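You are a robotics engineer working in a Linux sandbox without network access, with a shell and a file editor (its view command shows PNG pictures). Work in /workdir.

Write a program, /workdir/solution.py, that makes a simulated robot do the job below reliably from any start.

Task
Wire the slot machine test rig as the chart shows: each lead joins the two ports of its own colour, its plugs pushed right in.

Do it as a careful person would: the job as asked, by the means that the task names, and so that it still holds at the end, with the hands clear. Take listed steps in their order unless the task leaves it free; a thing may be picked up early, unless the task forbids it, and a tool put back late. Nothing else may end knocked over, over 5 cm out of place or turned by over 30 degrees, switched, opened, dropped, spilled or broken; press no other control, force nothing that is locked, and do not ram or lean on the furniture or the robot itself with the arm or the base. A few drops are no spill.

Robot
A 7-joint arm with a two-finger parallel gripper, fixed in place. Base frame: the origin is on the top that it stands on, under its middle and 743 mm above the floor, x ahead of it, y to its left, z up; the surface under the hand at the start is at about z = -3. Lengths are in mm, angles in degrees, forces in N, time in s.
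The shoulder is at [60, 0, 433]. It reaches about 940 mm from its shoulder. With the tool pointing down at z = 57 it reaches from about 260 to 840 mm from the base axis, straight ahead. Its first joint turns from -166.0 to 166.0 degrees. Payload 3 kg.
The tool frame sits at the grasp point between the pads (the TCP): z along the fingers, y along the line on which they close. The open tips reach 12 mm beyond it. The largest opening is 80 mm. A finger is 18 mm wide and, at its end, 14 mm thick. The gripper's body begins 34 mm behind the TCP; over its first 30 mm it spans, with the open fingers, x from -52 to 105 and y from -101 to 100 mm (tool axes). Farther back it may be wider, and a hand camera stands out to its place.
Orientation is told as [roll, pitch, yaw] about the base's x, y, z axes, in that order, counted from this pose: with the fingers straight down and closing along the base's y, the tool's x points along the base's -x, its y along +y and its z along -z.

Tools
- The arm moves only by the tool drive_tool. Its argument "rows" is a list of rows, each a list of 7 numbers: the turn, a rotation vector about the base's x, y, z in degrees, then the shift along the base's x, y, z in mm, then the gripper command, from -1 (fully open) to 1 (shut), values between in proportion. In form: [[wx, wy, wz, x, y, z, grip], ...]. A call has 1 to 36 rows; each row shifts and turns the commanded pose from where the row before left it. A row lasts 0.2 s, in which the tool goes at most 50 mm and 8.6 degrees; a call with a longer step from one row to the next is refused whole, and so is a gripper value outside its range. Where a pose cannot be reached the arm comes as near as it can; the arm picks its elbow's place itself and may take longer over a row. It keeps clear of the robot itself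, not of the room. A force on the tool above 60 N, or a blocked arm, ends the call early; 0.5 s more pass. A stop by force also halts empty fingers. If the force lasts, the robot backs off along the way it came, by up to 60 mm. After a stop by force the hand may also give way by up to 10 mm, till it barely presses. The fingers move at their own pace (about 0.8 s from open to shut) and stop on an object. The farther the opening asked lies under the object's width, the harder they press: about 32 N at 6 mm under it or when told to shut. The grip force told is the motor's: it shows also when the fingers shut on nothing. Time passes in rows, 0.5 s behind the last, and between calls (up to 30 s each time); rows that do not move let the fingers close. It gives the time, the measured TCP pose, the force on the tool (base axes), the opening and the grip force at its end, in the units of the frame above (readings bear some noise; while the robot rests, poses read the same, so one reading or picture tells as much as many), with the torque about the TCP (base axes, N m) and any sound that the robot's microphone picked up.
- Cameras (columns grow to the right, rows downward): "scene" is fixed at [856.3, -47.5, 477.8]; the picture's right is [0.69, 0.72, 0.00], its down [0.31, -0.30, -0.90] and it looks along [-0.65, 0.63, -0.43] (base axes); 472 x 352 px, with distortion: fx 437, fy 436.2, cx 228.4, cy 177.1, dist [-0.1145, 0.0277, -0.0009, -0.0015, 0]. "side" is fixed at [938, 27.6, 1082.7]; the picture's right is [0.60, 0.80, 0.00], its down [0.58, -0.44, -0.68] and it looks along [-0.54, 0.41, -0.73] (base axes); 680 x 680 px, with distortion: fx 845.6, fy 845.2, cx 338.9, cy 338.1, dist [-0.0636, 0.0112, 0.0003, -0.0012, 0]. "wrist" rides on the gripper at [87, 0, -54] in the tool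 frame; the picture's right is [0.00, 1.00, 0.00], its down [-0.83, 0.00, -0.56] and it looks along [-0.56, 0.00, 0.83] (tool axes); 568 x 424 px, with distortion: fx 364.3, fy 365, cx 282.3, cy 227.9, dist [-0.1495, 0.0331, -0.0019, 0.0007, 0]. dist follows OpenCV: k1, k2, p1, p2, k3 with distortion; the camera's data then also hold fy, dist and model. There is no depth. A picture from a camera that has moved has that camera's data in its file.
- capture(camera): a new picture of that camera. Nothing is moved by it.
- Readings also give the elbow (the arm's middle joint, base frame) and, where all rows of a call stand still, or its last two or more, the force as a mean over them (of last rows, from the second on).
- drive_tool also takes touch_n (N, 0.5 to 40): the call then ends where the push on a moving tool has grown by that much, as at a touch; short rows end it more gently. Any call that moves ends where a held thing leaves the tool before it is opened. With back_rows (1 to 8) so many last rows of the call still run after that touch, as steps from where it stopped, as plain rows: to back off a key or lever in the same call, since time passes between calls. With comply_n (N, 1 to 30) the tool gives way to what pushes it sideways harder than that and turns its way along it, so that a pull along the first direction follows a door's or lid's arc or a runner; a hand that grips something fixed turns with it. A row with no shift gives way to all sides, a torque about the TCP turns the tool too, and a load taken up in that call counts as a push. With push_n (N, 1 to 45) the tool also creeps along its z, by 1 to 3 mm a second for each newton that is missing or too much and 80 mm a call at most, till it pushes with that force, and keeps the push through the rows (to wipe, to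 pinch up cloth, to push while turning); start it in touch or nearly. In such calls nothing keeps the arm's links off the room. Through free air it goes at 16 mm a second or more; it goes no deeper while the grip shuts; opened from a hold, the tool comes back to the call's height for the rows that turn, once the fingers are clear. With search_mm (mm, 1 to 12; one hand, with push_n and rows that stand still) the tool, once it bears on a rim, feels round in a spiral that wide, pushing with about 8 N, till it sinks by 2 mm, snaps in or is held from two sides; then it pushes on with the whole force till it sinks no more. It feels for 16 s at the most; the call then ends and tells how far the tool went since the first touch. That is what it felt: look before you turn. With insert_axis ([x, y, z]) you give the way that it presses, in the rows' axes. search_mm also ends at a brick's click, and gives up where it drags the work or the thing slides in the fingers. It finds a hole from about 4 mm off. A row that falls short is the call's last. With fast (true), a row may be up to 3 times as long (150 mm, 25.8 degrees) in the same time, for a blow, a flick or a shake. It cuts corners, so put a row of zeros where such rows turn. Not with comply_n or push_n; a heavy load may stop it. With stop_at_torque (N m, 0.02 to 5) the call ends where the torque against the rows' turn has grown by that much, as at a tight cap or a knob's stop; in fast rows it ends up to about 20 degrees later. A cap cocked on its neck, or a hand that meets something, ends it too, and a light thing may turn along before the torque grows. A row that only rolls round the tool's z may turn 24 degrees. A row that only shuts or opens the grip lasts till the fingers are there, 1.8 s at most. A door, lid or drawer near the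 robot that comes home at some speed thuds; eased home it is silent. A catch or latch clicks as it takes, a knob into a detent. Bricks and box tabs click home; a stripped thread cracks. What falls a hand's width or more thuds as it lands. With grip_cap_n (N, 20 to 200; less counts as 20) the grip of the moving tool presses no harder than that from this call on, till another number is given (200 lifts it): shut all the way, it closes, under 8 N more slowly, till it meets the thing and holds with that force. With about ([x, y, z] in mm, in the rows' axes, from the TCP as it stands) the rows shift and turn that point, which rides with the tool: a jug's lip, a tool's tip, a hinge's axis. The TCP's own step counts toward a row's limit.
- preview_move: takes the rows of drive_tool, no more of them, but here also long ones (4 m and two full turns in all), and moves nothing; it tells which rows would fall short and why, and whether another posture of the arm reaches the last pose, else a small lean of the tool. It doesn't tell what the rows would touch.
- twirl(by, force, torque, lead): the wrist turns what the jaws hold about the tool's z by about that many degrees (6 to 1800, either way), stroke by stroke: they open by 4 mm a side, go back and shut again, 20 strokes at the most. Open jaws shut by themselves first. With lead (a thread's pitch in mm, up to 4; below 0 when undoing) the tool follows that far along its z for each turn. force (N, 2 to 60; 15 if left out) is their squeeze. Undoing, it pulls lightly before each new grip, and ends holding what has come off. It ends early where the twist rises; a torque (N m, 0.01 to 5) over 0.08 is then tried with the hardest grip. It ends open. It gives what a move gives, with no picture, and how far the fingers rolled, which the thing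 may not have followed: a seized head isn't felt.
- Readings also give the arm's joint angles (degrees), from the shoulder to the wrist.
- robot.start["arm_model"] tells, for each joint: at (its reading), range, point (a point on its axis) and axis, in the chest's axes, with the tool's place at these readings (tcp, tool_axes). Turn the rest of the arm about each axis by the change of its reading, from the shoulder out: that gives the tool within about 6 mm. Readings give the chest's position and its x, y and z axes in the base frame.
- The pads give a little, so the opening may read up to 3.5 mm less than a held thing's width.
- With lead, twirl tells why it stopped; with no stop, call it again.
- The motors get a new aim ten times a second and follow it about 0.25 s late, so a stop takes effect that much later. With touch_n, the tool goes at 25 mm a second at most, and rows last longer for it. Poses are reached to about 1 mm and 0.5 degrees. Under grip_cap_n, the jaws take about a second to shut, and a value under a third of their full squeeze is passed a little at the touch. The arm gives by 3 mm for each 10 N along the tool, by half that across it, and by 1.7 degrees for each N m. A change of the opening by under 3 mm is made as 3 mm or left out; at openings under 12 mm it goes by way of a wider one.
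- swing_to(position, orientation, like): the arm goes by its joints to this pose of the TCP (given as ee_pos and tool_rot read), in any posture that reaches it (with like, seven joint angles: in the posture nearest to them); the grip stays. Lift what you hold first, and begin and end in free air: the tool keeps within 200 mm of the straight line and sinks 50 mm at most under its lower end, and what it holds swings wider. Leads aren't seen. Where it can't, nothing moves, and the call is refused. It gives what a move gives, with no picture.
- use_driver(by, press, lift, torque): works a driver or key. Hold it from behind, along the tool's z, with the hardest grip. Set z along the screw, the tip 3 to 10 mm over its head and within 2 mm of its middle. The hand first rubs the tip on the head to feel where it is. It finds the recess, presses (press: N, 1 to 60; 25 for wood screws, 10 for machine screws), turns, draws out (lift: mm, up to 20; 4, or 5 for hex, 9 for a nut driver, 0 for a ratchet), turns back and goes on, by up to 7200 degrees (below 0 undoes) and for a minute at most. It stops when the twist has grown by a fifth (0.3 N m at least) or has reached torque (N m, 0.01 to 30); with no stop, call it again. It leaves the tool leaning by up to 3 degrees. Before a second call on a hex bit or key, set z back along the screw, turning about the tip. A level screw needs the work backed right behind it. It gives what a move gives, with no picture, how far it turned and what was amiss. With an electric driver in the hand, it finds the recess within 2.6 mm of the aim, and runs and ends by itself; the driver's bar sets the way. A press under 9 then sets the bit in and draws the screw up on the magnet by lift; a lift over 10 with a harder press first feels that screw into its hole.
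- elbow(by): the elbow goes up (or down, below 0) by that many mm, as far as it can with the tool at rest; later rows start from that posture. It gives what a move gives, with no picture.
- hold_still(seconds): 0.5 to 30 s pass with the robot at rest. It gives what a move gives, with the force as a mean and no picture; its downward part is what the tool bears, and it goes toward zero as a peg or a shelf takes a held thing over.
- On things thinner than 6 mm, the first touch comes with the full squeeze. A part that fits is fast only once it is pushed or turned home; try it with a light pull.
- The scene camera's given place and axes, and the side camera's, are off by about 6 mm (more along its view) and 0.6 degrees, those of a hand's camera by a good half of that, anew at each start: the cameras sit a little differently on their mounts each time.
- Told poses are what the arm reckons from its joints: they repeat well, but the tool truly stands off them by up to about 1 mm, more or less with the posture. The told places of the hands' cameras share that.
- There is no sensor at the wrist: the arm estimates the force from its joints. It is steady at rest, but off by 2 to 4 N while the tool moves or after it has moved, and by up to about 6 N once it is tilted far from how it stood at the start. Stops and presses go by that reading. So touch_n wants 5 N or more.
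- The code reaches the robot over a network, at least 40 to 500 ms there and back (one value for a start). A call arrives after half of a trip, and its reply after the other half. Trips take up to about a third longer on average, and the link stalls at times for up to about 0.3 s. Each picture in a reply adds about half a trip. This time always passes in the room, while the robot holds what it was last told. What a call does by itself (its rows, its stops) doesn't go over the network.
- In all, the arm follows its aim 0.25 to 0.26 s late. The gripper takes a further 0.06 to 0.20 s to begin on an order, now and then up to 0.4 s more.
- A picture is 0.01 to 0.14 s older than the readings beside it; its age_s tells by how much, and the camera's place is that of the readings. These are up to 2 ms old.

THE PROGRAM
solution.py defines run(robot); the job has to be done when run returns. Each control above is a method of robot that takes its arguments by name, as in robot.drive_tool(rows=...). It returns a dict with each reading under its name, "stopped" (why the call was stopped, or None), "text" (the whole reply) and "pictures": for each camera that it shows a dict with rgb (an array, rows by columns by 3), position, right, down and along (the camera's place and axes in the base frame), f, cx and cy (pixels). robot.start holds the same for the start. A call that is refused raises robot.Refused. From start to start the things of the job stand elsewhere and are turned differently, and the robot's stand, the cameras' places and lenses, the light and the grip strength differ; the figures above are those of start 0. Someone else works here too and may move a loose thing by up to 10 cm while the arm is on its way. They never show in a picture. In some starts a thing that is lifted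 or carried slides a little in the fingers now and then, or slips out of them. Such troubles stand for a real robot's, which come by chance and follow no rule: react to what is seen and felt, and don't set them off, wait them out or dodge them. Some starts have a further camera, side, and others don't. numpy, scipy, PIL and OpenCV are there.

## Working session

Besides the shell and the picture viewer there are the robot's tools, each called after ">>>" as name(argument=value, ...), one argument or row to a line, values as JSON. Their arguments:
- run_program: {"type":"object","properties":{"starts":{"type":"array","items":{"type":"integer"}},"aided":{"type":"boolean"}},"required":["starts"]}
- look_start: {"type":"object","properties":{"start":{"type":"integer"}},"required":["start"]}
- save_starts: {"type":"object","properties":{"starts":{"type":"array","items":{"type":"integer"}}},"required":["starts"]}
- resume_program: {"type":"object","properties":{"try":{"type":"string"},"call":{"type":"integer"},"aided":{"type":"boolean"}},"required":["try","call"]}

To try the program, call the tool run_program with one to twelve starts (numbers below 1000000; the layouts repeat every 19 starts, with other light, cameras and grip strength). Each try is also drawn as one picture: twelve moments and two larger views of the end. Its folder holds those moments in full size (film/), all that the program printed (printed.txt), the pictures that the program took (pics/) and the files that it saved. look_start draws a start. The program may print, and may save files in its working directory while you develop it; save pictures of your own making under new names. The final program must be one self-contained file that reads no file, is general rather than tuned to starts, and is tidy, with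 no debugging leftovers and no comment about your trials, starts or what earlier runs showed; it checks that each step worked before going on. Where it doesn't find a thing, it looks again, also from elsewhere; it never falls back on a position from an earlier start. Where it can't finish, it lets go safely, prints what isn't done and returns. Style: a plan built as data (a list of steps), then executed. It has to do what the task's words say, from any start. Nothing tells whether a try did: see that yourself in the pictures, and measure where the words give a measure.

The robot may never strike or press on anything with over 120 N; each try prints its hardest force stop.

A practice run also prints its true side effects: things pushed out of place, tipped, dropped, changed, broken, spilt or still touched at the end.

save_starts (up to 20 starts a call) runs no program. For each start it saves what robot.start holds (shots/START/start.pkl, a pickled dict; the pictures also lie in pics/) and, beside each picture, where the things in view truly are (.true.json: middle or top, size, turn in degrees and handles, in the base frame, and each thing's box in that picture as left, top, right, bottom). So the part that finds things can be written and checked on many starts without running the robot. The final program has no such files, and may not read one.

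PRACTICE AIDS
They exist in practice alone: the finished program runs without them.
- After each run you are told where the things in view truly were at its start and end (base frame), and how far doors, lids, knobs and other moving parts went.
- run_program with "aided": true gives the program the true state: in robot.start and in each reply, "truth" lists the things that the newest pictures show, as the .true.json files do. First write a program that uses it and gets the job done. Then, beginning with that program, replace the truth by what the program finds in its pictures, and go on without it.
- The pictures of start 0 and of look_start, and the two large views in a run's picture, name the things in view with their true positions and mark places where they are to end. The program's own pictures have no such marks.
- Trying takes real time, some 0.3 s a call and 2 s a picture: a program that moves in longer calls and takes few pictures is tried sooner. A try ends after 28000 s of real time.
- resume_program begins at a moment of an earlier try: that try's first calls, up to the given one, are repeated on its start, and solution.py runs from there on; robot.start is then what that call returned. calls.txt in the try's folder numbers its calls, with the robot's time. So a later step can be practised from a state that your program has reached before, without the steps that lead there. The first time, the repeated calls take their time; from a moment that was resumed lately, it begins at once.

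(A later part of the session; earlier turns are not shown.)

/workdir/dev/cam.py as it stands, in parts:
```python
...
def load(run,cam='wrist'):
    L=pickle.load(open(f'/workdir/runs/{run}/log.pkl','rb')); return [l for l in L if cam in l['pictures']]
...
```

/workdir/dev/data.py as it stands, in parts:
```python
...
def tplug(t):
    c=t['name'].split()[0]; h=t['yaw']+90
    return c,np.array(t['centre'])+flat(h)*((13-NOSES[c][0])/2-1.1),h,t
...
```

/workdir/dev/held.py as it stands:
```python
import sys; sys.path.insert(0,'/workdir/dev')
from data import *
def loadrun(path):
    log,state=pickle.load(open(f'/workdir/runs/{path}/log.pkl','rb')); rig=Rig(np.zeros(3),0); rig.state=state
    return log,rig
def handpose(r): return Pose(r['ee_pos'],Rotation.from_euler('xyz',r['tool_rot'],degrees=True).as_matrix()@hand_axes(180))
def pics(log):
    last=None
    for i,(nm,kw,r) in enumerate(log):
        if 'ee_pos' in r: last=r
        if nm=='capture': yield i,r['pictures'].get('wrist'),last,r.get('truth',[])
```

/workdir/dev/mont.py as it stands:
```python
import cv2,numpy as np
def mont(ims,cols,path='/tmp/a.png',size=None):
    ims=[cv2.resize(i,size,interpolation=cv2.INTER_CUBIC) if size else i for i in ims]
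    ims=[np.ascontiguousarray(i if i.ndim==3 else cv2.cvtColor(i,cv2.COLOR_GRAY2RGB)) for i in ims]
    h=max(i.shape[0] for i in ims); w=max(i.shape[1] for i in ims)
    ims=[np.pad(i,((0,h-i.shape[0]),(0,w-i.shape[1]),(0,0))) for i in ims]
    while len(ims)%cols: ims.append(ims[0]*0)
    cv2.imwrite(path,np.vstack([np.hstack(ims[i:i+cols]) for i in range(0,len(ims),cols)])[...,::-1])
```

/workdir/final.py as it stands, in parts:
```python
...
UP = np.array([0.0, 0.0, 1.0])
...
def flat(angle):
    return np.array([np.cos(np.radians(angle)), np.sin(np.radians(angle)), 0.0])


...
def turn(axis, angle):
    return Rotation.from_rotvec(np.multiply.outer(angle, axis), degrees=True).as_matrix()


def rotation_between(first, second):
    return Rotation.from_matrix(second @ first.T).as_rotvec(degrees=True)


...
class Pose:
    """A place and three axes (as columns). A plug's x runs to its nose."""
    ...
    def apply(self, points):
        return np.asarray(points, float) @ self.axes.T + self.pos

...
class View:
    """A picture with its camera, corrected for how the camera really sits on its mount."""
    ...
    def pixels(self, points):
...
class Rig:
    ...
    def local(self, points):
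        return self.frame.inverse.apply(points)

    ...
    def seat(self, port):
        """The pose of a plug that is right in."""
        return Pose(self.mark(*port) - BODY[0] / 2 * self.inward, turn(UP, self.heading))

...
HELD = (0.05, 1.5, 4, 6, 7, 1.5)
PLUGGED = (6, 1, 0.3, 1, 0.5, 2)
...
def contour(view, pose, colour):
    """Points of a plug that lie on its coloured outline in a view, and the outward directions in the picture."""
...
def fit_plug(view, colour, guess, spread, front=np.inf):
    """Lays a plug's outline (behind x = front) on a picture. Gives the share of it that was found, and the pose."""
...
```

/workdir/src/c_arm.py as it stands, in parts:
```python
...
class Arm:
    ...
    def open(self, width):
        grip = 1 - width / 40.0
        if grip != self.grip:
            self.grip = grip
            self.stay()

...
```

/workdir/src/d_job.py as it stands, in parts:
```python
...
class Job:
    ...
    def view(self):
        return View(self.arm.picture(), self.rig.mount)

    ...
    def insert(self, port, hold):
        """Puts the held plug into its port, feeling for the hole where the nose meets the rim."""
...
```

>>> run_program(
  starts=[9,0,13,2],
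  aided=true,
)

```text
start 9: the program ran to its end; ended at 935 s after 1373 calls; force stops 0; side effects: none; picture: runs/017_start9/film.png
truly, at the start (base frame, mm): red lead middle [190.0, -470.0, -1.0]; red plug middle [348.0, -461.0, 6.0], turned -15.0 degrees; red plug middle [91.0, -299.0, 6.0], turned -7.0 degrees; yellow lead middle [209.0, -426.0, 1.0]; yellow plug middle [278.0, -406.0, 6.0], turned -24.0 degrees; yellow plug middle [221.0, -334.0, 6.0], turned -40.0 degrees; green lead middle [544.0, -493.0, 1.0]; green plug middle [509.0, -429.0, 6.0], turned -2.0 degrees; green plug middle [623.0, -434.0, 6.0], turned -62.0 degrees; blue lead middle [538.0, -529.0, 1.0]; blue plug middle [387.0, -398.0, 6.0], turned 18.0 degrees; blue plug middle [720.0, -488.0, 6.0], turned -27.0 degrees
truly, at the end (base frame, mm): red lead middle [190.0, -470.0, -1.0]; red plug middle [348.0, -461.0, 6.0], turned -15.0 degrees; red plug middle [91.0, -299.0, 6.0], turned -7.0 degrees; yellow lead middle [265.0, -361.0, 23.0]; yellow plug middle [343.0, -309.0, 29.0], turned -12.0 degrees; yellow plug middle [213.0, -283.0, 28.0], turned -11.0 degrees; green lead middle [533.0, -413.0, 19.0]; green plug middle [485.0, -337.0, 28.0], turned -10.0 degrees; green plug middle [615.0, -363.0, 29.0], turned -11.0 degrees; blue lead middle [662.0, -496.0, 4.0]; blue plug middle [701.0, -455.0, 6.0], turned -93.0 degrees; blue plug middle [752.0, -392.0, 27.0], turned -10.0 degrees
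truly, parts that move: white pizza box inner wall turns from 90 (shut) to 0 (open) degrees: 0 at the start, 0 to 0 on the way, 0 at the end
Not done: yellow plug at the hub, red plug at the hub, blue plug at the hub, green plug at the hub, red plug at the unit, yellow plug at the unit, green plug at the unit, blue plug at the unit

start 0: the program ran to its end; ended at 457 s after 294 calls; force stops 0; side effects: none; picture: runs/017_start0/film.png
truly, at the start (base frame, mm): red lead middle [324.0, 370.0, -1.0]; red plug middle [188.0, 473.0, 4.0], turned 110.0 degrees; red plug middle [281.0, 183.0, 4.0], turned 131.0 degrees; yellow lead middle [324.0, 388.0, 2.0]; yellow plug middle [265.0, 459.0, 5.0], turned 80.0 degrees; yellow plug middle [255.0, 303.0, 4.0], turned 124.0 degrees; green lead middle [224.0, 620.0, 0.0]; green plug middle [147.0, 573.0, 4.0], turned 83.0 degrees; green plug middle [168.0, 652.0, 4.0], turned 120.0 degrees; blue lead middle [228.0, 687.0, -1.0]; blue plug middle [193.0, 532.0, 4.0], turned 98.0 degrees; blue plug middle [76.0, 817.0, 4.0], turned 75.0 degrees
truly, at the end (base frame, mm): red lead middle [267.0, 307.0, 8.0]; red plug middle [147.0, 446.0, 26.0], turned 103.0 degrees; red plug middle [220.0, 134.0, 27.0], turned 103.0 degrees; yellow lead middle [236.0, 348.0, 21.0]; yellow plug middle [157.0, 399.0, 27.0], turned 102.0 degrees; yellow plug middle [186.0, 270.0, 27.0], turned 103.0 degrees; green lead middle [172.0, 617.0, 17.0]; green plug middle [124.0, 539.0, 26.0], turned 103.0 degrees; green plug middle [93.0, 669.0, 27.0], turned 102.0 degrees; blue lead middle [195.0, 662.0, 4.0]; blue plug middle [136.0, 493.0, 27.0], turned 103.0 degrees; blue plug middle [74.0, 815.0, 4.0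], turned 71.0 degrees
Not done: blue plug at the unit

start 13: the program ran to its end; ended at 595 s after 549 calls; force stops 0; side effects: none; picture: runs/017_start13/film.png
truly, at the start (base frame, mm): red lead middle [449.0, 292.0, -3.0]; red plug middle [308.0, 393.0, 3.0], turned 102.0 degrees; red plug middle [386.0, 137.0, 3.0], turned 122.0 degrees; yellow lead middle [391.0, 298.0, -1.0]; yellow plug middle [316.0, 337.0, 3.0], turned 98.0 degrees; yellow plug middle [326.0, 271.0, 3.0], turned 69.0 degrees; green lead middle [418.0, 543.0, -1.0]; green plug middle [344.0, 528.0, 3.0], turned 43.0 degrees; green plug middle [378.0, 631.0, 3.0], turned 60.0 degrees; blue lead middle [473.0, 513.0, -3.0]; blue plug middle [304.0, 451.0, 3.0], turned 48.0 degrees; blue plug middle [482.0, 688.0, 3.0], turned 48.0 degrees; wiring chart middle [-34.0, 463.0, 128.0], turned 90.0 degrees
truly, at the end (base frame, mm): red lead middle [358.0, 217.0, 2.0]; red plug middle [307.0, 389.0, 3.0], turned 76.0 degrees; red plug middle [232.0, 97.0, 25.0], turned 81.0 degrees; yellow lead middle [329.0, 289.0, 18.0]; yellow plug middle [275.0, 366.0, 25.0], turned 79.0 degrees; yellow plug middle [253.0, 236.0, 26.0], turned 81.0 degrees; green lead middle [373.0, 565.0, 19.0]; green plug middle [298.0, 509.0, 26.0], turned 80.0 degrees; green plug middle [319.0, 640.0, 26.0], turned 80.0 degrees; blue lead middle [422.0, 604.0, 3.0]; blue plug middle [292.0, 462.0, 26.0], turned 81.0 degrees; blue plug middle [378.0, 776.0, 3.0], turned 72.0 degrees; wiring chart middle [-34.0, 463.0, 128.0], turned 90.0 degrees
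Not done: yellow plug at the hub, red plug at the hub, blue plug at the hub, blue plug at the unit

start 2: the program ran to its end; ended at 498 s after 413 calls; force stops 0; side effects: none; picture: runs/017_start2/film.png
truly, at the start (base frame, mm): red lead middle [341.0, -388.0, 0.0]; red plug middle [557.0, -393.0, 4.0], turned -59.0 degrees; red plug middle [132.0, -312.0, 4.0], turned 47.0 degrees; yellow lead middle [345.0, -333.0, 0.0]; yellow plug middle [396.0, -266.0, 4.0], turned 6.0 degrees; yellow plug middle [288.0, -260.0, 4.0], turned 3.0 degrees; green lead middle [631.0, -358.0, 3.0]; green plug middle [555.0, -306.0, 5.0], turned 14.0 degrees; green plug middle [699.0, -278.0, 4.0], turned -15.0 degrees; blue lead middle [668.0, -348.0, 0.0]; blue plug middle [511.0, -257.0, 4.0], turned 5.0 degrees; blue plug middle [827.0, -253.0, 4.0], turned -8.0 degrees; salami baguette middle [-81.0, -282.0, 20.0], turned 5.0 degrees
truly, at the end (base frame, mm): red lead middle [331.0, -302.0, 10.0]; red plug middle [491.0, -225.0, 29.0], turned 1.0 degrees; red plug middle [169.0, -219.0, 27.0], turned 0.0 degrees; yellow lead middle [375.0, -284.0, 21.0]; yellow plug middle [442.0, -219.0, 27.0], turned 0.0 degrees; yellow plug middle [309.0, -218.0, 27.0], turned 0.0 degrees; green lead middle [653.0, -286.0, 22.0]; green plug middle [587.0, -220.0, 27.0], turned 1.0 degrees; green plug middle [719.0, -220.0, 27.0], turned -1.0 degrees; blue lead middle [677.0, -335.0, 5.0]; blue plug middle [538.0, -221.0, 27.0], turned 0.0 degrees; blue plug middle [832.0, -252.0, 4.0], turned -10.0 degrees; wiring chart middle [609.0, 97.0, 130.0], turned -12.0 degrees
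truly, parts that move: white pizza box inner wall turns from 90 (shut) to 0 (open) degrees: 0 at the start, 0 to 0 on the way, 0 at the end
Not done: yellow plug at the hub, red plug at the hub, blue plug at the unit
```

```bash
cd /workdir && cat > dev/show.sh <<'EOF'
#!/bin/sh
grep -v -E "overlook|TOUCH|!! (connect|insert)" /workdir/runs/$1/say.txt | awk '/preview/{n++; if(n>1) next} !/preview/{if(n>1) print "  (" n " previews)"; n=0} {print}' | tr -s ' ' | cut -c1-${2:-190}
EOF
chmod +x dev/show.sh; dev/show.sh 017_start9 | head -75
```

```text
find_rig
= port_order [[yellow hub] [yellow unit] [green hub] [green unit] ..8]
connect [yellow hub]
 pick yellowP(-117.6 -126.0 7.2 h-12) G(22, 0, 0, -4, 0)
 hold #52 [-0. 0.5 0.2] [ 0. -1.9 -0. ] w 17.9
 push 7:9.7 12:8.4 12:5.2 20:4.8 24:4.6 29:4.4 32:3.6 36:3.4 41:3.3 45:3.2 40:-0.8 snap = 0.00
 inspect #73 0.10
connect [yellow unit]
 pick yellowP(-184.3 -59.1 7.2 h9) G(22, 0, 0, -4, 0)
 hold #84 [ 0. 0.7 -0.3] [ 0. 0. -0.] w 17.9
 push 5:10.1 6:6.7 12:5.9 18:4.7 17:-0.1 snap = 0.00
 inspect #99 -0.33
connect [green hub]
 pick greenP(114.0 -102.3 7.0 h9) G(22, 0, 0, -4, 0)
 hold #110 [-0. 0.5 -0.7] [-0. 0. -0.] w 17.9
 push 7:11.7 9:10.0 11:6.6 15:5.7 21:5.3 20:0.5 snap = 0.00
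 inspect #126 -0.93
connect [green unit]
 = plan_shift [G(0, 12, 1, -4, 0) P(209.7 -90.0 7.0 h0)]
 pick greenP(209.7 -82.0 7.1 h-93) G(0, 12, 1, -4, 0)
 lay p(-4.3 -2.4 10.3) P(209.7 -90.0 7.0 h0)
 pick greenP(189.0 -74.7 7.0 h-17) G(22, 0, 0, -4, 0)
 hold #153 [-0. 0.7 0.6] [-0. 2.7 -0. ] w 17.9
 push 5:10.8 9:9.9 10:6.8 18:6.6 24:5.9 27:5.6 33:5.4 31:0.5 snap = 0.00
 inspect #174 None
recover
connect [green unit]
 !! locate Setback('the plug was not found')
recover
connect [green unit]
 !! locate Setback('the plug was not found')
recover
connect [green unit]
 pick greenP(203.7 -19.0 7.2 h0) G(22, 0, 0, -4, 0)
 !! pick Setback('the plug has moved')
recover
connect [blue unit]
 = plan_shift [G(6, -18, 0, -4, 0) P(273.2 -105.0 7.0 h0)]
 pick blueP(333.2 -116.6 7.2 h-16) G(6, -18, 0, -4, 0)
 lay p(-4.3 4.0 13.2) P(273.2 -105.0 7.0 h0)
 #227 preview row 5 (row 5: the arm is stretched; short by 18.0 mm and 0.0 degrees; another posture of t
 (2 previews)
 = plan_shift [G(6, 0, 0, -4, 0) P(273.3 -105.0 7.0 h0)]
 pick blueP(273.3 -105.1 7.0 h2) G(6, 0, 0, -4, 0)
 lay p(-4.2 0.0 7.0) P(273.3 -105.0 7.0 h0)
 #242 preview row 5 (row 5: the arm is stretched; short by 21.0 mm and 0.0 degrees; another posture of t
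 (2 previews)
 pick blueP(272.7 -105.8 7.0 h2) G(0, -9, 0, -9, 0)
 hold #254 [-0. 1.3 0.2] [-0. -0. -0.] w 18.9
 push 6:6.7 12:6.1 17:5.2 22:4.0 27:3.8 31:3.8 33:3.7 35:3.6 41:3.6 42:3.8 48:3.6 48:2.8 48:2.7 47:2.0 50:0.7 46:-0.2 48:-0.3 43:-2.2 snap = 0.00
 inspect #285 None
recover
connect [blue unit]
 #308 preview row 7 (row 7: the arm is stretched; short by 10.0 mm and 0.0 degrees; another posture of t
 pick blueP(-8.1 -95.8 7.1 h44) G(0, -6, 0, -4, 4.5)
 #319 t460 [345.2 -43.5 55.6] F [1. 0. 6.] w 17.9 {'touch_n': 14} {'out of reach, approached as far as the arm can': 'row 15 (row 15: the arm is stretched; short by 5.0 mm and 0.0 degrees)'}
 #321 preview row 1 (row 1: the arm is stretched; short by 8.0 mm and 0.0 degrees; another posture of th
 !! check_hold Setback('the plug sits badly in the fingers')
recover
 #322 t462 [343.7 -48. 55. ] F [0. 1. 5.] w 17.9 {'touch_n': 20} {'out of reach, approached as far as the arm can': 'row 2 (row 2: the arm is stretched; short by 5.0 mm and 0.0 degrees)'}
connect [blue unit]
 #327 t469 [ 264.5 -147.6 225.4] F [-2. -1. 0.] w 28.9 {} {'heard': 'thud'}
 = plan_shift [G(14, -3, 0, -4, 0) P(275.5 -90.0 7.0 h0)]
 pick blueP(275.5 -96.7 7.0 h-52) G(14, -3, 0, -4, 0)
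 lay p(-3.9 0.7 9.3) P(275.5 -90.0 7.0 h0)
 #380 preview row 5 (row 5: the arm is stretched; short by 10.0 mm and 0.0 degrees; another posture of t
 pick blueP(273.6 -96.2 7.0 h-27) G(0, -6, 0, -4, 4.5)
recover
 #390 t568 [341.8 -50.8 54.6] F [-0. 0. 1.] w 17.9 {'touch_n': 20} {'out of reach, approached as far as the arm can': 'row 2 (row 2: the arm is stretched; short by 6.0 mm and 0.0 degrees)'}
connect [blue unit]
 #395 t575 [ 261.9 -148.3 225.2] F [-1. -1. -0.] w 28.9 {} {'heard': 'thud'}
 = plan_shift [G(14, -3, 0, -4, 0) P(268.0 -105.0 7.0 h0)]
 pick blueP(283.0 -92.6 7.1 h-52) G(14, -3, 0, -4, 0)
 lay p(-3.4 0.7 9.4) P(268.0 -105.0 7.0 h0)
 #448 preview row 5 (row 5: the arm is stretched; short by 18.0 mm and 0.0 degrees; another posture of t
```

```bash
cd /workdir && for s in 0 13 2; do echo "== $s"; dev/show.sh 017_start$s 150 | grep -v -E "^recover" | awk '!seen[$0]++' | head -70; done; ls -la runs/017_start9/
```

```text
== 0
find_rig
= port_order [[yellow hub] [yellow unit] [green unit] [green hub] ..8]
connect [yellow hub]
 pick yellowP(-37.6 -137.5 7.2 h-23) G(22, 0, 0, -4, 0)
 hold #53 [-0. 0.3 0.8] [-0.1 0. 0. ] w 18.2
 push 1:10.5 5:7.5 13:6.8 18:5.4 17:1.3 snap = 0.00
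 inspect #68 -0.46
connect [yellow unit]
 pick yellowP(-201.7 -81.0 7.1 h39) G(22, 0, 0, -4, 0)
 hold #79 [ 0. 0.6 -0.5] [ 0. -0. -0.] w 18.2
 push 5:10.1 7:6.9 12:5.6 11:1.2 snap 15:0.9 18:0.9 = 0.00
 inspect #95 -0.66
connect [green unit]
 pick greenP(172.2 -84.9 6.9 h17) G(22, 0, 0, -4, 0)
 hold #106 [-0. 0.2 -0.6] [ 0. -0. 0.] w 18.2
 push 2:9.3 3:6.0 7:3.6 9:0.7 snap 13:0.7 16:0.7 = 0.00
 inspect #122 -0.42
connect [green hub]
 pick greenP(93.6 -35.9 7.0 h-4) G(22, 0, 0, -4, 0)
 hold #133 [ 0. 0.9 -1. ] [ 0. -0. -0.] w 18.2
 push 4:11.0 9:9.6 12:6.7 16:5.4 14:1.0 snap 18:0.8 = 0.00
 inspect #149 -1.11
connect [red unit]
 pick redP(-310.8 -90.5 7.1 h28) G(22, 0, 0, -4, 0)
 hold #160 [-0. 0.3 1. ] [-0. -0. 0.] w 18.2
 push 3:7.7 10:6.7 15:5.4 16:2.4 23:0.7 snap = 0.00
 inspect #175 -0.36
connect [red hub]
 pick redP(-13.1 -63.5 7.1 h-20) G(22, 0, 0, -4, 0)
 hold #186 [-0. 0.4 0.4] [ 0. -0. 0.] w 18.2
 push 7:6.9 11:6.3 15:5.0 17:1.1 snap = 0.00
 inspect #200 0.92
connect [blue hub]
 pick blueP(49.8 -80.7 7.1 h-5) G(22, 0, 0, -4, 0)
 hold #211 [-0. 0.7 -0.1] [ 0. 0. -0.] w 18.2
 push 4:5.7 11:4.8 10:0.1 snap 17:0.0 = 0.00
 inspect #225 0.11
connect [blue unit]
 #229 preview row 6 (row 6: the arm is stretched; short by 41.0 mm and 0.0 degrees; no clear posture rea
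 (2 previews)
 = plan_shift [G(38, -12, 0, -35, 0) P(249.2 -75.0 7.0 h0)]
 pick blueP(354.2 -29.9 7.1 h-32) G(38, -12, 0, -35, 0)
 !! pick Setback('the fingers did not close on the plug alone')
 = plan_shift [None None]
 #250 preview row 6 (row 6: the arm is stretched; short by 34.0 mm and 0.0 degrees; no clear posture rea
 = plan_shift [G(38, -12, 0, -35, 0) P(248.4 -75.0 7.0 h0)]
 pick blueP(353.4 -27.3 7.0 h-32) G(38, -12, 0, -35, 0)
 inspect #264 0.47
 inspect #267 -0.33
 inspect #270 -0.37
 inspect #273 0.23
 inspect #276 -0.17
 inspect #279 1.05
 inspect #282 0.12
withdraw
cpu 43
== 13
find_rig
= port_order [[yellow unit] [yellow hub] [green unit] [green hub] ..8]
connect [yellow unit]
 pick yellowP(-157.9 -85.2 7.2 h-11) G(22, 0, 0, -4, 0)
 !! check_hold Setback('the plug has slid in the fingers')
 pick yellowP(-204.2 -95.2 7.1 h1) G(22, 0, 0, -4, 0)
 pick yellowP(-203.8 -95.8 7.1 h1) G(22, 0, 0, -4, 0)
 pick yellowP(-205.5 -95.0 7.1 h1) G(22, 0, 0, -4, 0)
connect [yellow hub]
 pick yellowP(-100.3 -64.1 7.1 h1) G(22, 0, 0, -4, 0)
 hold #112 [ 0. 0.5 -0.3] [-0.7 -0. -0. ] w 18.1
 push 6:8.3 9:6.3 12:4.5 14:1.3 snap 16:0.7 = 0.00
 inspect #130 None
 !! locate Setback('the plug was not found')
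connect [green unit]
 pick greenP(205.3 -75.5 6.7 h-20) G(22, 0, 0, -4, 0)
 hold #186 [-0. 0.7 -0.4] [-2.5 -1. -0. ] w 18.1
 push 6:13.1 11:13.1 18:13.0 21:13.1 25:13.1 = 13.09
 hold #198 [-0. 0.6 -0.3] [ 0. -0. -0.] w 18.1
 #204 t236 [203.9 -19.9 39.2] F [-0. -4. -0.] w 18.1 {'push_n': 12, 'search_mm': 3} in row 2: it sank and bears again, or is held from two sides; the 
 push 10:0.2 14:-0.1 16:-0.1 = 0.00
 inspect #213 -0.05
connect [green hub]
 pick greenP(105.7 -59.6 6.9 h-14) G(22, 0, 0, -4, 0)
 hold #224 [-0. 0.4 -0.9] [-1.1 -0. -0. ] w 18.1
 push 7:3.9 10:3.3 12:-0.7 snap 16:-0.7 = 0.00
 inspect #238 -1.46
connect [red unit]
 pick redP(-280.8 -165.4 7.1 h41) G(22, 0, 0, -4, 0)
 hold #250 [0. 0.4 0.2] [-0. 0. -0.] w 18.1
 push 3:3.4 7:-0.4 snap 14:-0.4 19:-0.4 = 0.00
 inspect #264 -0.11
connect [red hub]
 pick redP(-44.9 -44.7 7.2 h-4) G(0, 0, 0, -9, 0)
 !! pick Setback("something is in the fingers' way")
 pick redP(-45.0 -44.4 7.2 h-4) G(0, 0, 0, -9, 0)
 pick redP(-45.5 -44.3 7.2 h-4) G(0, 0, 0, -9, 0)
 pick redP(-45.2 -44.3 7.2 h-4) G(0, 0, 0, -9, 0)
connect [blue unit]
 #300 preview row 5 (row 5: the arm is stretched; short by 10.0 mm and 0.0 degrees; another posture of t
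 pick blueP(280.4 -165.9 6.9 h-34) G(0, -18, 0, -9, 0)
 #310 t386 [340.9 -50.5 50.8] F [-0. -1. 1.] w 19.2 {'touch_n': 14} {'out of reach, approached as far as the arm can': 'row 8 (row 8: the arm is stret
 #312 t387 [338.6 -60.4 51.4] F [ 1. -1. 1.] w 19.2 {'touch_n': 20} {'out of reach, approached as far as the arm can': 'row 3 (row 3: the arm is stret
 #313 t388 [337.1 -59.9 44.7] F [ 0. -0. 0.] w 19.2 {'touch_n': 8} {'out of reach, approached as far as the arm can': 'row 3 (row 3: the arm is stretc
 = plan_shift [None None]
connect [blue hub]
 pick blueP(24.2 -34.2 7.2 h-3) G(30, 0, 0, -4, 0)
 hold #335 [-0. 0.6 2.1] [-0. -0.1 -0. ] w 18.1
 push 6:6.3 9:4.5 12:2.2 15:-0.7 snap 17:-0.7 = 0.00
 inspect #353 None
 pick yellowP(-197.6 -88.9 7.2 h29) G(22, 0, 0, -4, 0)
 hold #397 [0. 1.1 2.3] [-0. 0.1 0. ] w 18.1
 push 7:13.0 13:13.0 21:13.0 = 12.99
 hold #407 [-0. 0.7 2.2] [ 0. -0. -0.] w 18.1
 #413 t484 [-204.7 -22.1 38.9] F [-1. -3. 1.] w 18.1 {'push_n': 12, 'search_mm': 3} in row 2: it sank and bears again, or is held from two sides; the 
 push 12:0.1 15:0.1 = 0.00
 inspect #424 -0.38
 inspect #463 -0.60
 inspect #466 -1.43
 inspect #469 -0.16
 pick redP(-45.1 -44.4 7.2 h-4) G(22, 0, 0, -9, 4.5)
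 pick redP(-45.2 -44.4 7.2 h-4) G(22, 0, 0, -9, 4.5)
 pick redP(-45.1 -44.1 7.2 h-4) G(22, 0, 0, -9, 4.5)
withdraw
cpu 93
== 2
find_rig
= port_order [[yellow hub] [yellow unit] [green hub] [green unit] ..8]
connect [yellow hub]
 pick yellowP(-118.1 -63.2 7.3 h6) G(22, 0, 0, -4, 0)
 hold #52 [-0. -0.8 0.7] [ 0. -0. 0.] w 18.4
 push 5:6.7 9:5.1 13:3.0 14:-0.5 snap 17:-0.6 = 0.00
 inspect #67 -0.79
connect [yellow unit]
 pick yellowP(-208.8 -61.0 7.3 h26) G(22, 0, 0, -4, 0)
 hold #78 [-0. -0.8 0.6] [-0. 0. 0.] w 18.4
 push 6:5.5 9:3.6 11:0.7 snap 15:-0.2 = 0.00
 inspect #92 -0.62
connect [green hub]
 pick greenP(41.2 -104.1 7.1 h14) G(22, 0, 0, -4, 0)
 hold #103 [-0. -0.7 -0. ] [ 0. 1.1 -0. ] w 18.4
 push 5:9.4 8:6.9 12:5.9 11:1.5 snap 15:1.3 = 0.00
 inspect #118 0.14
connect [green unit]
 pick greenP(209.3 -56.4 7.0 h-30) G(22, 0, 0, -4, 0)
 hold #129 [-0. -1. -0.6] [ 0. 0. -0.] w 18.4
 push 5:6.7 11:5.2 16:4.9 19:3.2 20:0.9 snap = 0.00
 inspect #144 -0.31
connect [red hub]
 pick redP(43.0 -190.4 7.2 h-59) G(22, 0, 0, -4, 0)
 hold #156 [-0. -1. 2.3] [-0.7 -0.5 0. ] w 18.4
 push 6:5.2 11:4.4 14:1.7 17:-0.5 snap = 0.00
 inspect #170 0.45
connect [red unit]
 pick redP(-378.7 -106.8 7.2 h42) G(22, 0, 0, -4, 0)
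 hold #181 [-0. -0.8 1.3] [-0. -0. 0.2] w 18.4
 push 7:5.0 11:4.3 9:0.8 snap 16:-0.2 = 0.00
 inspect #195 -0.70
connect [blue hub]
 pick blueP(-3.7 -53.3 7.2 h5) G(22, 0, 0, -9, 4.5)
 !! pick Setback("something is in the fingers' way")
 pick blueP(-4.1 -53.3 7.2 h5) G(22, 0, 0, -9, 4.5)
 pick blueP(-4.2 -53.3 7.2 h5) G(22, 0, 0, -9, 4.5)
 pick blueP(-3.9 -53.4 7.2 h5) G(22, 0, 0, -9, 4.5)
connect [blue unit]
 #231 preview row 2 (row 2: the arm is stretched; short by 10.0 mm and 0.0 degrees; another posture of t
 = plan_shift [G(14, -18, 0, -31, 0) P(283.3 -75.0 7.0 h0)]
 pick blueP(313.3 -50.8 7.0 h-8) G(14, -18, 0, -31, 0)
 !! pick Setback('the fingers did not close on the plug alone')
 = plan_shift [None None]
 inspect #256 None
 !! locate Setback('the plug was not found')
 inspect #304 -1.02
 inspect #307 0.70
 inspect #310 0.32
 inspect #313 2.40
 push_from_behind [red hub] 2.40
 !! push_from_behind Setback('the fingers did not close on the plug alone')
 inspect #323 2.64
 push_from_behind [red hub] 2.64
 inspect #336 None
 inspect #354 -0.64
 = plan_shift [G(22, 0, 0, -4, 4.5) P(11.1 -90.0 7.0 h0)]
 pick blueP(-3.9 -53.4 7.2 h5) G(22, 0, 0, -4, 4.5)
 = plan_shift [G(22, 0, 0, -4, 4.5) P(11.0 -90.0 7.0 h0)]
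 pick blueP(-4.0 -53.4 7.3 h5) G(22, 0, 0, -4, 4.5)
 lay p(-4.5 0.0 13.3) P(11.0 -90.0 7.0 h0)
 pick blueP(10.7 -88.5 7.3 h-0) G(22, 0, 0, -4, 0)
 hold #386 [ 0. -0.6 -0.4] [ 0. -0. -0.] w 18.4
 push 6:6.7 11:5.8 12:2.8 16:0.7 snap = 0.00
 inspect #400 0.88
withdraw
cpu 73
total 73952
drwxr-xr-x  4 agent agent     4096 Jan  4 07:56 .
drwxr-xr-x 33 agent agent     4096 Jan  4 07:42 ..
-rw-r--r--  1 agent agent    33497 Jan  1  1970 calls.txt
drwxr-xr-x  2 agent agent     4096 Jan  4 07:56 film
-rw-r--r--  1 agent agent  1150993 Jan  1  1970 film.png
-rw-r--r--  1 agent agent 74321321 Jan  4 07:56 log.pkl
drwxr-xr-x  2 agent agent    12288 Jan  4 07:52 pics
-rw-r--r--  1 agent agent      193 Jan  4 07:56 printed.txt
-rw-r--r--  1 agent agent   118578 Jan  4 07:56 say.txt
-rw-r--r--  1 agent agent    61025 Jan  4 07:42 solution.py
```

```bash
cd /workdir && cat dev/data.py; cat > dev/insp.py <<'EOF'
import sys,re; sys.path.insert(0,'/workdir/dev')
from held import *; from mont import mont
def inspections(path):
    log,rig=loadrun(path); port=None
    for l in open(f'/workdir/runs/{path}/say.txt'):
        m=re.match(r'connect \[(\w+) (\w+)\]',l)
        if m: port=(m[1],m[2])
        m=re.search(r'inspect #(\d+) (\S+)',l)
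        if m: yield rig,port,int(m[1]),m[2],log[int(m[1])][2]
def crop(view,pt,r=70,Z=3,pts=None):
    c=view.pixels(pt).round().astype(int)
    im=cv2.resize(cv2.getRectSubPix(view.rgb,(2*r+1,2*r+1),(float(c[0]),float(c[1]))),None,fx=Z,fy=Z,interpolation=cv2.INTER_CUBIC)
    if pts is not None:
        for p in view.pixels(pts): cv2.circle(im,tuple(((p-c+r+0.5)*Z).astype(int).tolist()),1,(255,255,255),-1)
    return im
if __name__=='__main__':
    ims=[]
    for path,ids in (('017_start9',(174,285,126)),('017_start13',(130,353,238)),('017_start2',(256,313,336))):
        for rig,port,i,res,r in inspections(path):
            if i in ids:
                v=View(r['pictures']['wrist'],rig.mount); seat=rig.seat(port)
                sc,pose=fit_plug(v,port[0],seat,PLUGGED,6); print(path,i,port,res,round(sc,2),seat.inverse.apply(pose.pos).round(1))
                ims.append(crop(v,seat.pos,60,3,seat.apply(contour(v,seat,port[0])[0][::2])))
    mont(ims,3)
EOF
python3 dev/insp.py
```

```text
import pickle,sys,numpy as np,glob
sys.path.insert(0,'/workdir/dev')
for _f in sorted(glob.glob('/workdir/src/[a-e]_*.py')): exec(compile(open(_f).read(),_f,'exec'))
from mont import mont
np.set_printoptions(precision=2,suppress=True,linewidth=170)
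def tplug(t):
    c=t['name'].split()[0]; h=t['yaw']+90
    return c,np.array(t['centre'])+flat(h)*((13-NOSES[c][0])/2-1.1),h,t
def load(s):
    log=pickle.load(open(f'/workdir/runs/008_start{s}/log.pkl','rb'))
    rig=Rig(np.zeros(3),0); rig.state=pickle.load(open(f'/workdir/runs/008_start{s}/state.pkl','rb'))
    caps=[]; last=None; T={}
    for nm,k,r in log:
        if 'ee_pos' in r: last=r
        for t in r.get('truth',[]):
            if 'plug' in t['name']: T[tuple(t['centre'])]=t
        if nm=='capture': caps.append((r['pictures']['wrist'],last))
    return rig,caps,[tplug(t) for t in sorted(T.values(),key=lambda t:np.hypot(t['centre'][0]-60,t['centre'][1]))]
S=[1,2,3,4,6,7,8,14,17,18]
017_start9 126 ('green', 'hub') -0.93 0.68 [ 1.  -0.2  0.1]
017_start9 174 ('green', 'unit') None 0.44 [0.1 0.  0.1]
017_start9 285 ('blue', 'unit') None 0.5 [-0.6  0.4  0.1]
017_start13 130 ('yellow', 'hub') None 0.24 [ 4.2 -0.7  0.1]
017_start13 238 ('green', 'hub') -1.46 0.64 [ 1.5 -0.3  0.1]
017_start13 353 ('blue', 'hub') None 0.27 [ 0.7 -0.8  0. ]
017_start2 256 ('yellow', 'hub') None 0.42 [1.2 0.7 0. ]
017_start2 313 ('red', 'hub') 2.40 0.66 [-2.3  0.6  0. ]
017_start2 336 ('red', 'hub') None 0.46 [-2.9  0.6  0. ]
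```

View /tmp/a.png

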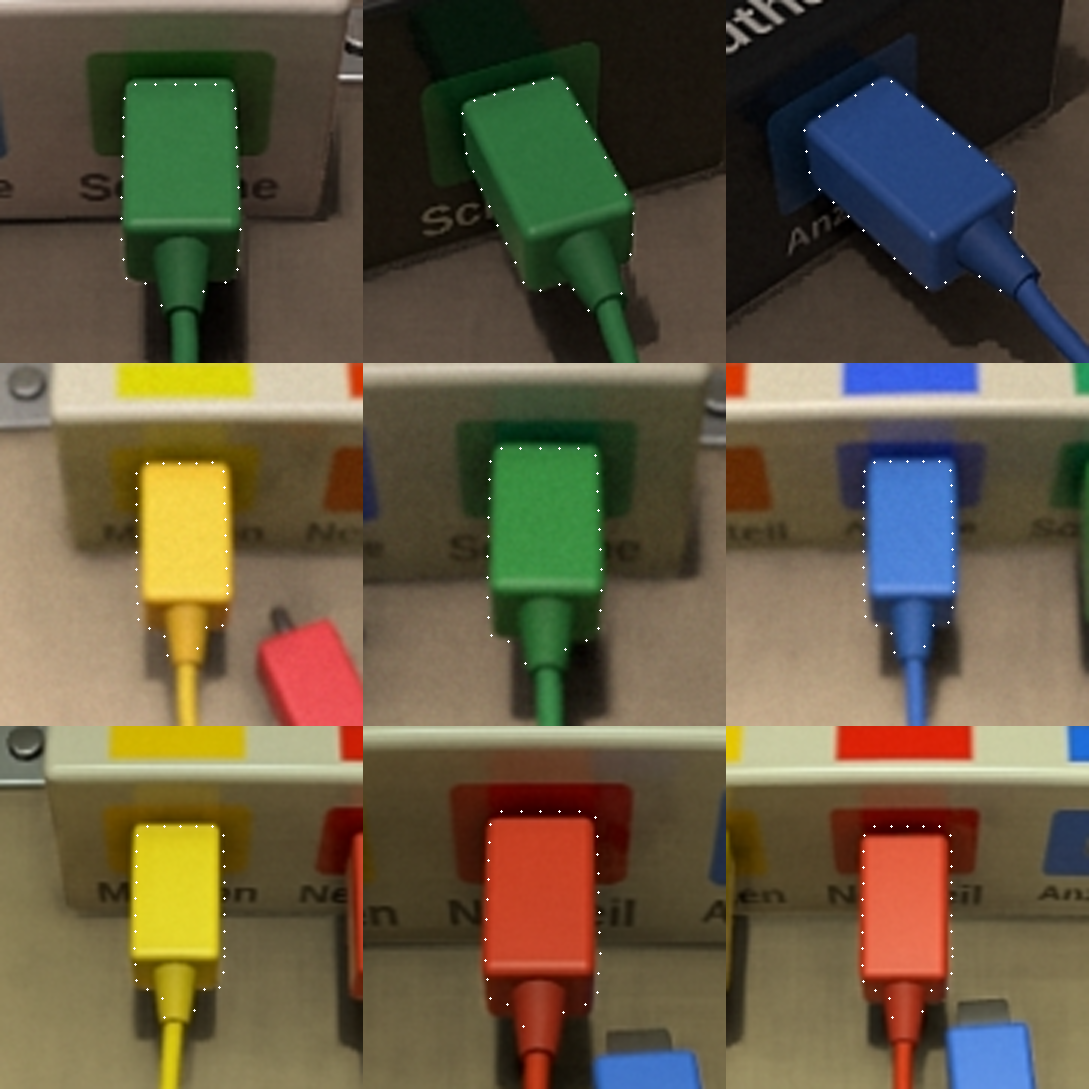

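```bash
cd /workdir && grep -n -E "pop|thud" runs/017_start{2,13,0}/say.txt | cut -c1-150 | head; sed -n '/connect \[blue hub/,/recover/p' runs/017_start2/say.txt | head -8 | cut -c1-170;  sed -n '/connect \[red hub/,/recover/p' runs/017_start13/say.txt | head -8 | cut -c1-170; cat > /tmp/t.py <<'EOF'
import sys; sys.path.insert(0,'/workdir/dev')
from held import *
for p in ('017_start9','017_start13'):
    log,rig=loadrun(p); k=0
    print(log[0][2]['arm_model']['range'])
    print('min j4',min(r['joint angles'][3] for n,kw,r in log if 'joint angles' in r))
    for i,(nm,kw,r) in enumerate(log):
        if any(k_.startswith('out of') for k_ in r) and k<4: print(i,r['joint angles'],r['ee_pos'],r['tool_rot']); k+=1
log,rig=loadrun('017_start2'); last=None
for i,(nm,kw,r) in enumerate(log):
    for t in r.get('truth',[]):
        if t['name']=='red plug' and t['centre'][0]>400 and i>150:
            s=(t['centre'],t['yaw'],t.get('tilt'))
            if s!=last: print(i,s)
            last=s
EOF
python3 /tmp/t.py
```

```text
connect [blue hub]
    overlook #198 blueP(-3.7 -53.3 7.2 h5)
  pick blueP(-3.7 -53.3 7.2 h5) G(22, 0, 0, -9, 4.5)
    #202 t262 [ -2.3 -63.4  29.8] F [-1.  2.  6.] w 29.5 {'touch_n': 10} TOUCH 
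    !! pick Setback("something is in the fingers' way")
  !! connect Setback("something is in the fingers' way")
recover
connect [blue hub]
connect [red hub]
    overlook #267 yellowP(-197.8 -88.6 7.1 h29) yellowP(-75.1 -11.5 7.2 h-2) redP(-44.9 -44.7 7.2 h-4) blueP(17.3 -31.4 7.0 h-34)
  pick redP(-44.9 -44.7 7.2 h-4) G(0, 0, 0, -9, 0)
    #271 t326 [-45.7 -54.1  43.3] F [-1. -1.  3.] w 29.2 {'touch_n': 10} TOUCH 
    !! pick Setback("something is in the fingers' way")
  !! connect Setback("something is in the fingers' way")
recover
connect [red hub]
[[-164.0, 164.0], [-99.0, 99.0], [-164.0, 164.0], [6.0, 174.0], [-164.0, 164.0], [-33.0, 179.0], [-209.0, 119.0]]
min j4 5.6
319 [-30.8, 90.3, -3.0, 26.2, 5.9, 58.0, 67.8] [747.5, -417.0, 54.7] [6.0, 0.0, -101.3]
322 [-31.6, 88.9, -1.2, 28.8, 4.0, 56.6, 67.7] [745.1, -421.1, 54.1] [6.2, 0.1, -101.4]
323 [-31.6, 87.7, -1.2, 31.0, 4.2, 55.5, 67.6] [744.8, -421.4, 54.0] [6.3, 0.1, -101.4]
390 [-31.3, 88.5, -2.9, 29.6, 6.0, 56.4, 67.2] [742.7, -423.5, 53.7] [6.0, 0.1, -101.5]
[[-164.0, 164.0], [-99.0, 99.0], [-164.0, 164.0], [6.0, 174.0], [-164.0, 164.0], [-33.0, 179.0], [-209.0, 119.0]]
min j4 24.4
310 [70.2, 94.3, -11.7, 24.4, 20.1, 45.0, 70.5] [376.3, 768.5, 46.3] [17.7, 0.2, -9.8]
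312 [68.2, 91.5, -5.8, 29.0, 13.8, 42.9, 70.3] [385.7, 764.6, 46.9] [17.6, 0.3, -9.8]
313 [67.8, 93.9, -5.0, 25.6, 12.5, 43.8, 70.9] [384.9, 763.2, 40.2] [17.6, 0.2, -9.8]
151 ([557.0, -393.0, 4.0], -59.0, 90)
152 ([557.0, -395.0, 5.0], -58.0, 90)
154 ([505.0, -280.0, 56.0], -13.0, 90)
155 ([491.0, -248.0, 28.0], 0.0, 90)
158 ([490.0, -237.0, 26.0], 0.0, 89)
159 ([489.0, -233.0, 26.0], 0.0, 90)
160 ([490.0, -226.0, 27.0], 0.0, 90)
161 ([490.0, -226.0, 27.0], 0.0, 91)
162 ([490.0, -226.0, 27.0], 0.0, 90)
163 ([490.0, -223.0, 27.0], 0.0, 90)
164 ([490.0, -221.0, 27.0], 0.0, 91)
166 ([491.0, -221.0, 27.0], 0.0, 91)
180 ([490.0, -221.0, 27.0], 0.0, 91)
202 ([490.0, -221.0, 25.0], 0.0, 96)
203 ([490.0, -221.0, 26.0], 0.0, 94)
210 ([490.0, -222.0, 25.0], 0.0, 95)
211 ([490.0, -222.0, 26.0], -1.0, 94)
218 ([490.0, -222.0, 25.0], -1.0, 96)
219 ([490.0, -222.0, 26.0], -1.0, 94)
226 ([490.0, -222.0, 25.0], 0.0, 96)
227 ([490.0, -222.0, 26.0], -1.0, 94)
317 ([491.0, -222.0, 25.0], 0.0, 95)
319 ([490.0, -222.0, 26.0], 0.0, 94)
327 ([490.0, -222.0, 25.0], 0.0, 96)
361 ([491.0, -222.0, 19.0], 0.0, 109)
362 ([490.0, -224.0, 24.0], -1.0, 97)
369 ([490.0, -224.0, 19.0], -2.0, 109)
370 ([492.0, -224.0, 19.0], 3.0, 110)
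372 ([491.0, -225.0, 29.0], 1.0, 86)
```

```bash
cd /workdir && cat > /tmp/t.py <<'EOF'
import sys; sys.path.insert(0,'/workdir/dev')
from held import *
ims=[]
for p,a,b in (('017_start0',226,245),('017_start2',229,246)):
    log,rig=loadrun(p)
    print('shoulder',rig.local([60,0,433]))
    for i,(nm,kw,r) in list(enumerate(log))[a:b]:
        if nm=='drive_tool': print(i,rig.local(r['ee_pos']),r['gripper_width'],r['joint angles'][3], 'stop' if r['stopped'] else '')
        if nm=='capture': ims.append(r['pictures']['wrist']['rgb']); print(i,'pic')
mont(ims[:6],3)
EOF
python3 /tmp/t.py
```

```text
shoulder [-440.16  163.46  436.03]
227 [325.82 -92.68 174.03] 29.3 36.2 
228 pic
232 [332.6  -58.84  85.73] 29.3 58.2 
233 pic
234 [332.55 -58.63  20.53] 29.3 41.1 
235 [332.7  -58.87  20.73] 29.3 41.2 
236 [332.7  -58.87  20.63] 23.3 41.2 
237 [332.31 -57.86  19.83] 2.2 41.7 
238 [332.33 -57.76  19.83] 2.2 41.7 
239 [332.53 -57.8   20.23] 28.9 41.7 
240 [332.8  -57.97  85.63] 29.2 57.5 
242 [324.11 -93.42 173.33] 29.2 36.3 
243 pic
shoulder [-453.56  204.39  435.81]
229 [ 284.21 -112.32  173.51] 29.3 33.3 
230 pic
233 [305.25 -80.81  86.01] 29.3 53.3 
234 pic
235 [303.84 -81.61  22.21] 29.3 36.0 
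236 [304.74 -82.21  22.31] 29.3 32.5 stop
237 [304.34 -81.91  21.41] 23.4 35.6 
238 [304.35 -81.01  20.21] 0.0 34.3 
239 [304.35 -81.01  20.11] 0.0 34.3 
240 [305.25 -81.11  22.31] 28.4 34.2 
241 [304.64 -81.31  85.01] 29.0 54.1 
243 [258.37 -98.52 157.21] 29.0 60.9 
244 pic
```

View /tmp/a.png

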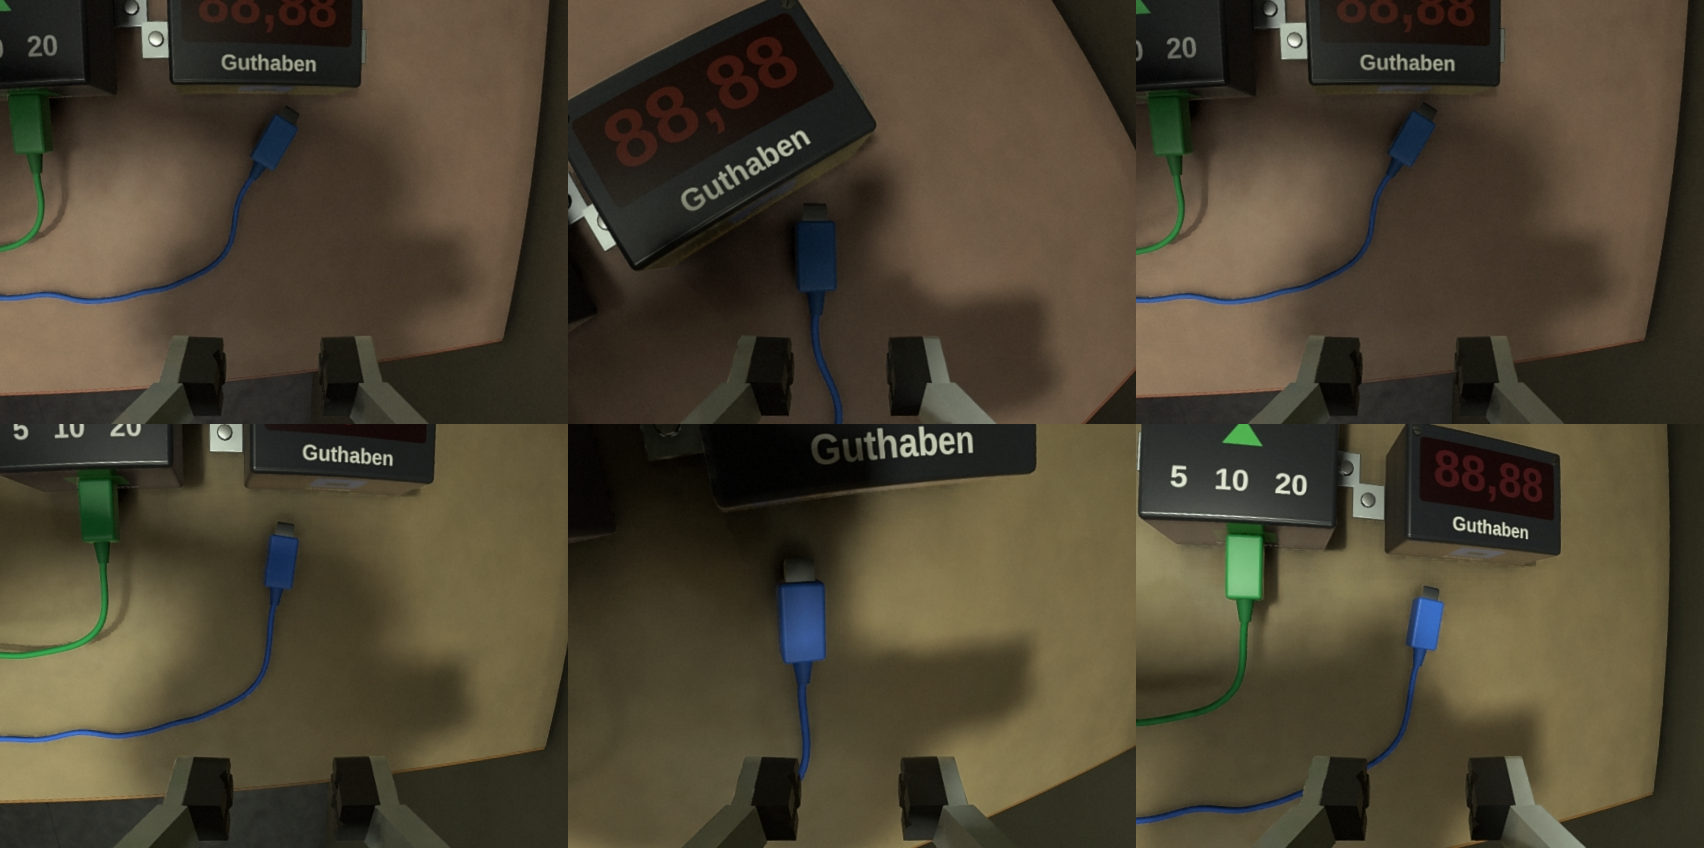

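```bash
cd /workdir && ls shots shots/0 shots/0/pics; python3 - <<'EOF'
import json,glob
for t in json.load(open(glob.glob('/workdir/shots/0/**/*side.true.json',recursive=True)[0])) [:3]: print(t)
EOF
ls -la runs/008_start{1,2,3,4,6,7,8,14,17,18}/*.pkl | wc -l
```

```text
shots:
0
1
10
11
12
13
14
15
16
17
18
2
3
4
5
6
7
8
9

shots/0:
pics
start.pkl

shots/0/pics:
000_scene.json
000_scene.png
000_scene.true.json
000_side.json
000_side.png
000_side.true.json
000_wrist.json
000_wrist.png
000_wrist.true.json
20Traceback (most recent call last):
  File "<stdin>", line 2, in <module>
KeyError: slice(None, 3, None)
```

```bash
cd /workdir && cat > dev/holds.py <<'EOF'
import sys,re; sys.path.insert(0,'/workdir/dev')
from insp import *
def holds(path):
    """(rig, port, index, view, hand, table-based hold, truth)"""
    log,rig=loadrun(path); out=[]; last=None; prev=None
    for i,(nm,kw,r) in enumerate(log):
        if nm=='capture' and last and last['gripper_force']>10 and 12<last['gripper_width']<21:
            hand=handpose(last); ts=[tplug(t) for t in r.get('truth',[]) if 'plug' in t['name']]
            t=min(ts,key=lambda t:np.linalg.norm(t[1]-hand.pos)) if ts else None
            out.append((rig,i,View(r['pictures']['wrist'],rig.mount),hand,t))
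        if 'ee_pos' in r: last=r
    return out
if __name__=='__main__':
    ims=[]
    for path,ids in (('017_start13',range(0,70)),('017_start13',(186,335,397)),('017_start2',(156,181)),('017_start9',(52,153,254))):
        for rig,i,v,hand,t in holds(path):
            if i in ids:
                true=Pose(t[1],turn(UP,t[2])@turn(flat(90),90-t[3]['tilt']))
                sc,pose=fit_plug(v,t[0],true,HELD); d=true.inverse@pose
                print(path,i,t[0],round(sc,2),d.pos.round(1),rotation_between(np.eye(3),d.axes).round(1),'true hold',true.inverse.apply(hand.pos).round(1),t[3]['tilt'])
                ims.append(crop(v,pose.pos,90,2,pose.apply(contour(v,pose,t[0])[0])))
    mont(ims[:10],5)
EOF
python3 dev/holds.py
```

```text
017_start13 52 yellow 0.58 [ 0.   0.4 -0.5] [-0.8  0.2  0.1] true hold [-3.9 -0.1  8.4] 90
017_start13 67 yellow 0.54 [ 0.  1. -1.] [-0.8 -0.5 -0.1] true hold [-3.4  0.6  8.1] 90
017_start13 186 green 0.83 [-0.   0.6 -1.2] [-2.4 -2.7 -0.4] true hold [-3.4 -0.3  8.5] 90
017_start13 335 blue 0.91 [0.  1.  1.9] [ 2.8 10.4 -1.1] true hold [-2.8  0.2  8.7] 90
017_start13 397 yellow 0.57 [0.  1.1 1.3] [-0.7  1.7 -0.8] true hold [-3.3  0.1  8.6] 90
017_start2 156 red 0.95 [ 0.  -0.9 -0.4] [-1.  -2.7  0.4] true hold [-3.3  0.1  7.4] 90
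017_start2 181 red 0.77 [ 0.  -1.1 -1.3] [-0.3 -1.   0.7] true hold [-3.8 -0.3  7.2] 90
017_start9 52 yellow 1.0 [-0.  -0.3 -0.3] [ 0.1 -1.9 -0.3] true hold [-3.6 -0.7  8.6] 90
017_start9 153 green 0.92 [-0.  -0.4 -0.1] [-0.2 -2.1 -0.6] true hold [-5.2 -1.1  7.5] 85
017_start9 254 blue 0.73 [ 0.   0.  -0.3] [-0.9  0.4 -0.4] true hold [-7.7  0.8  9.9] 90
```

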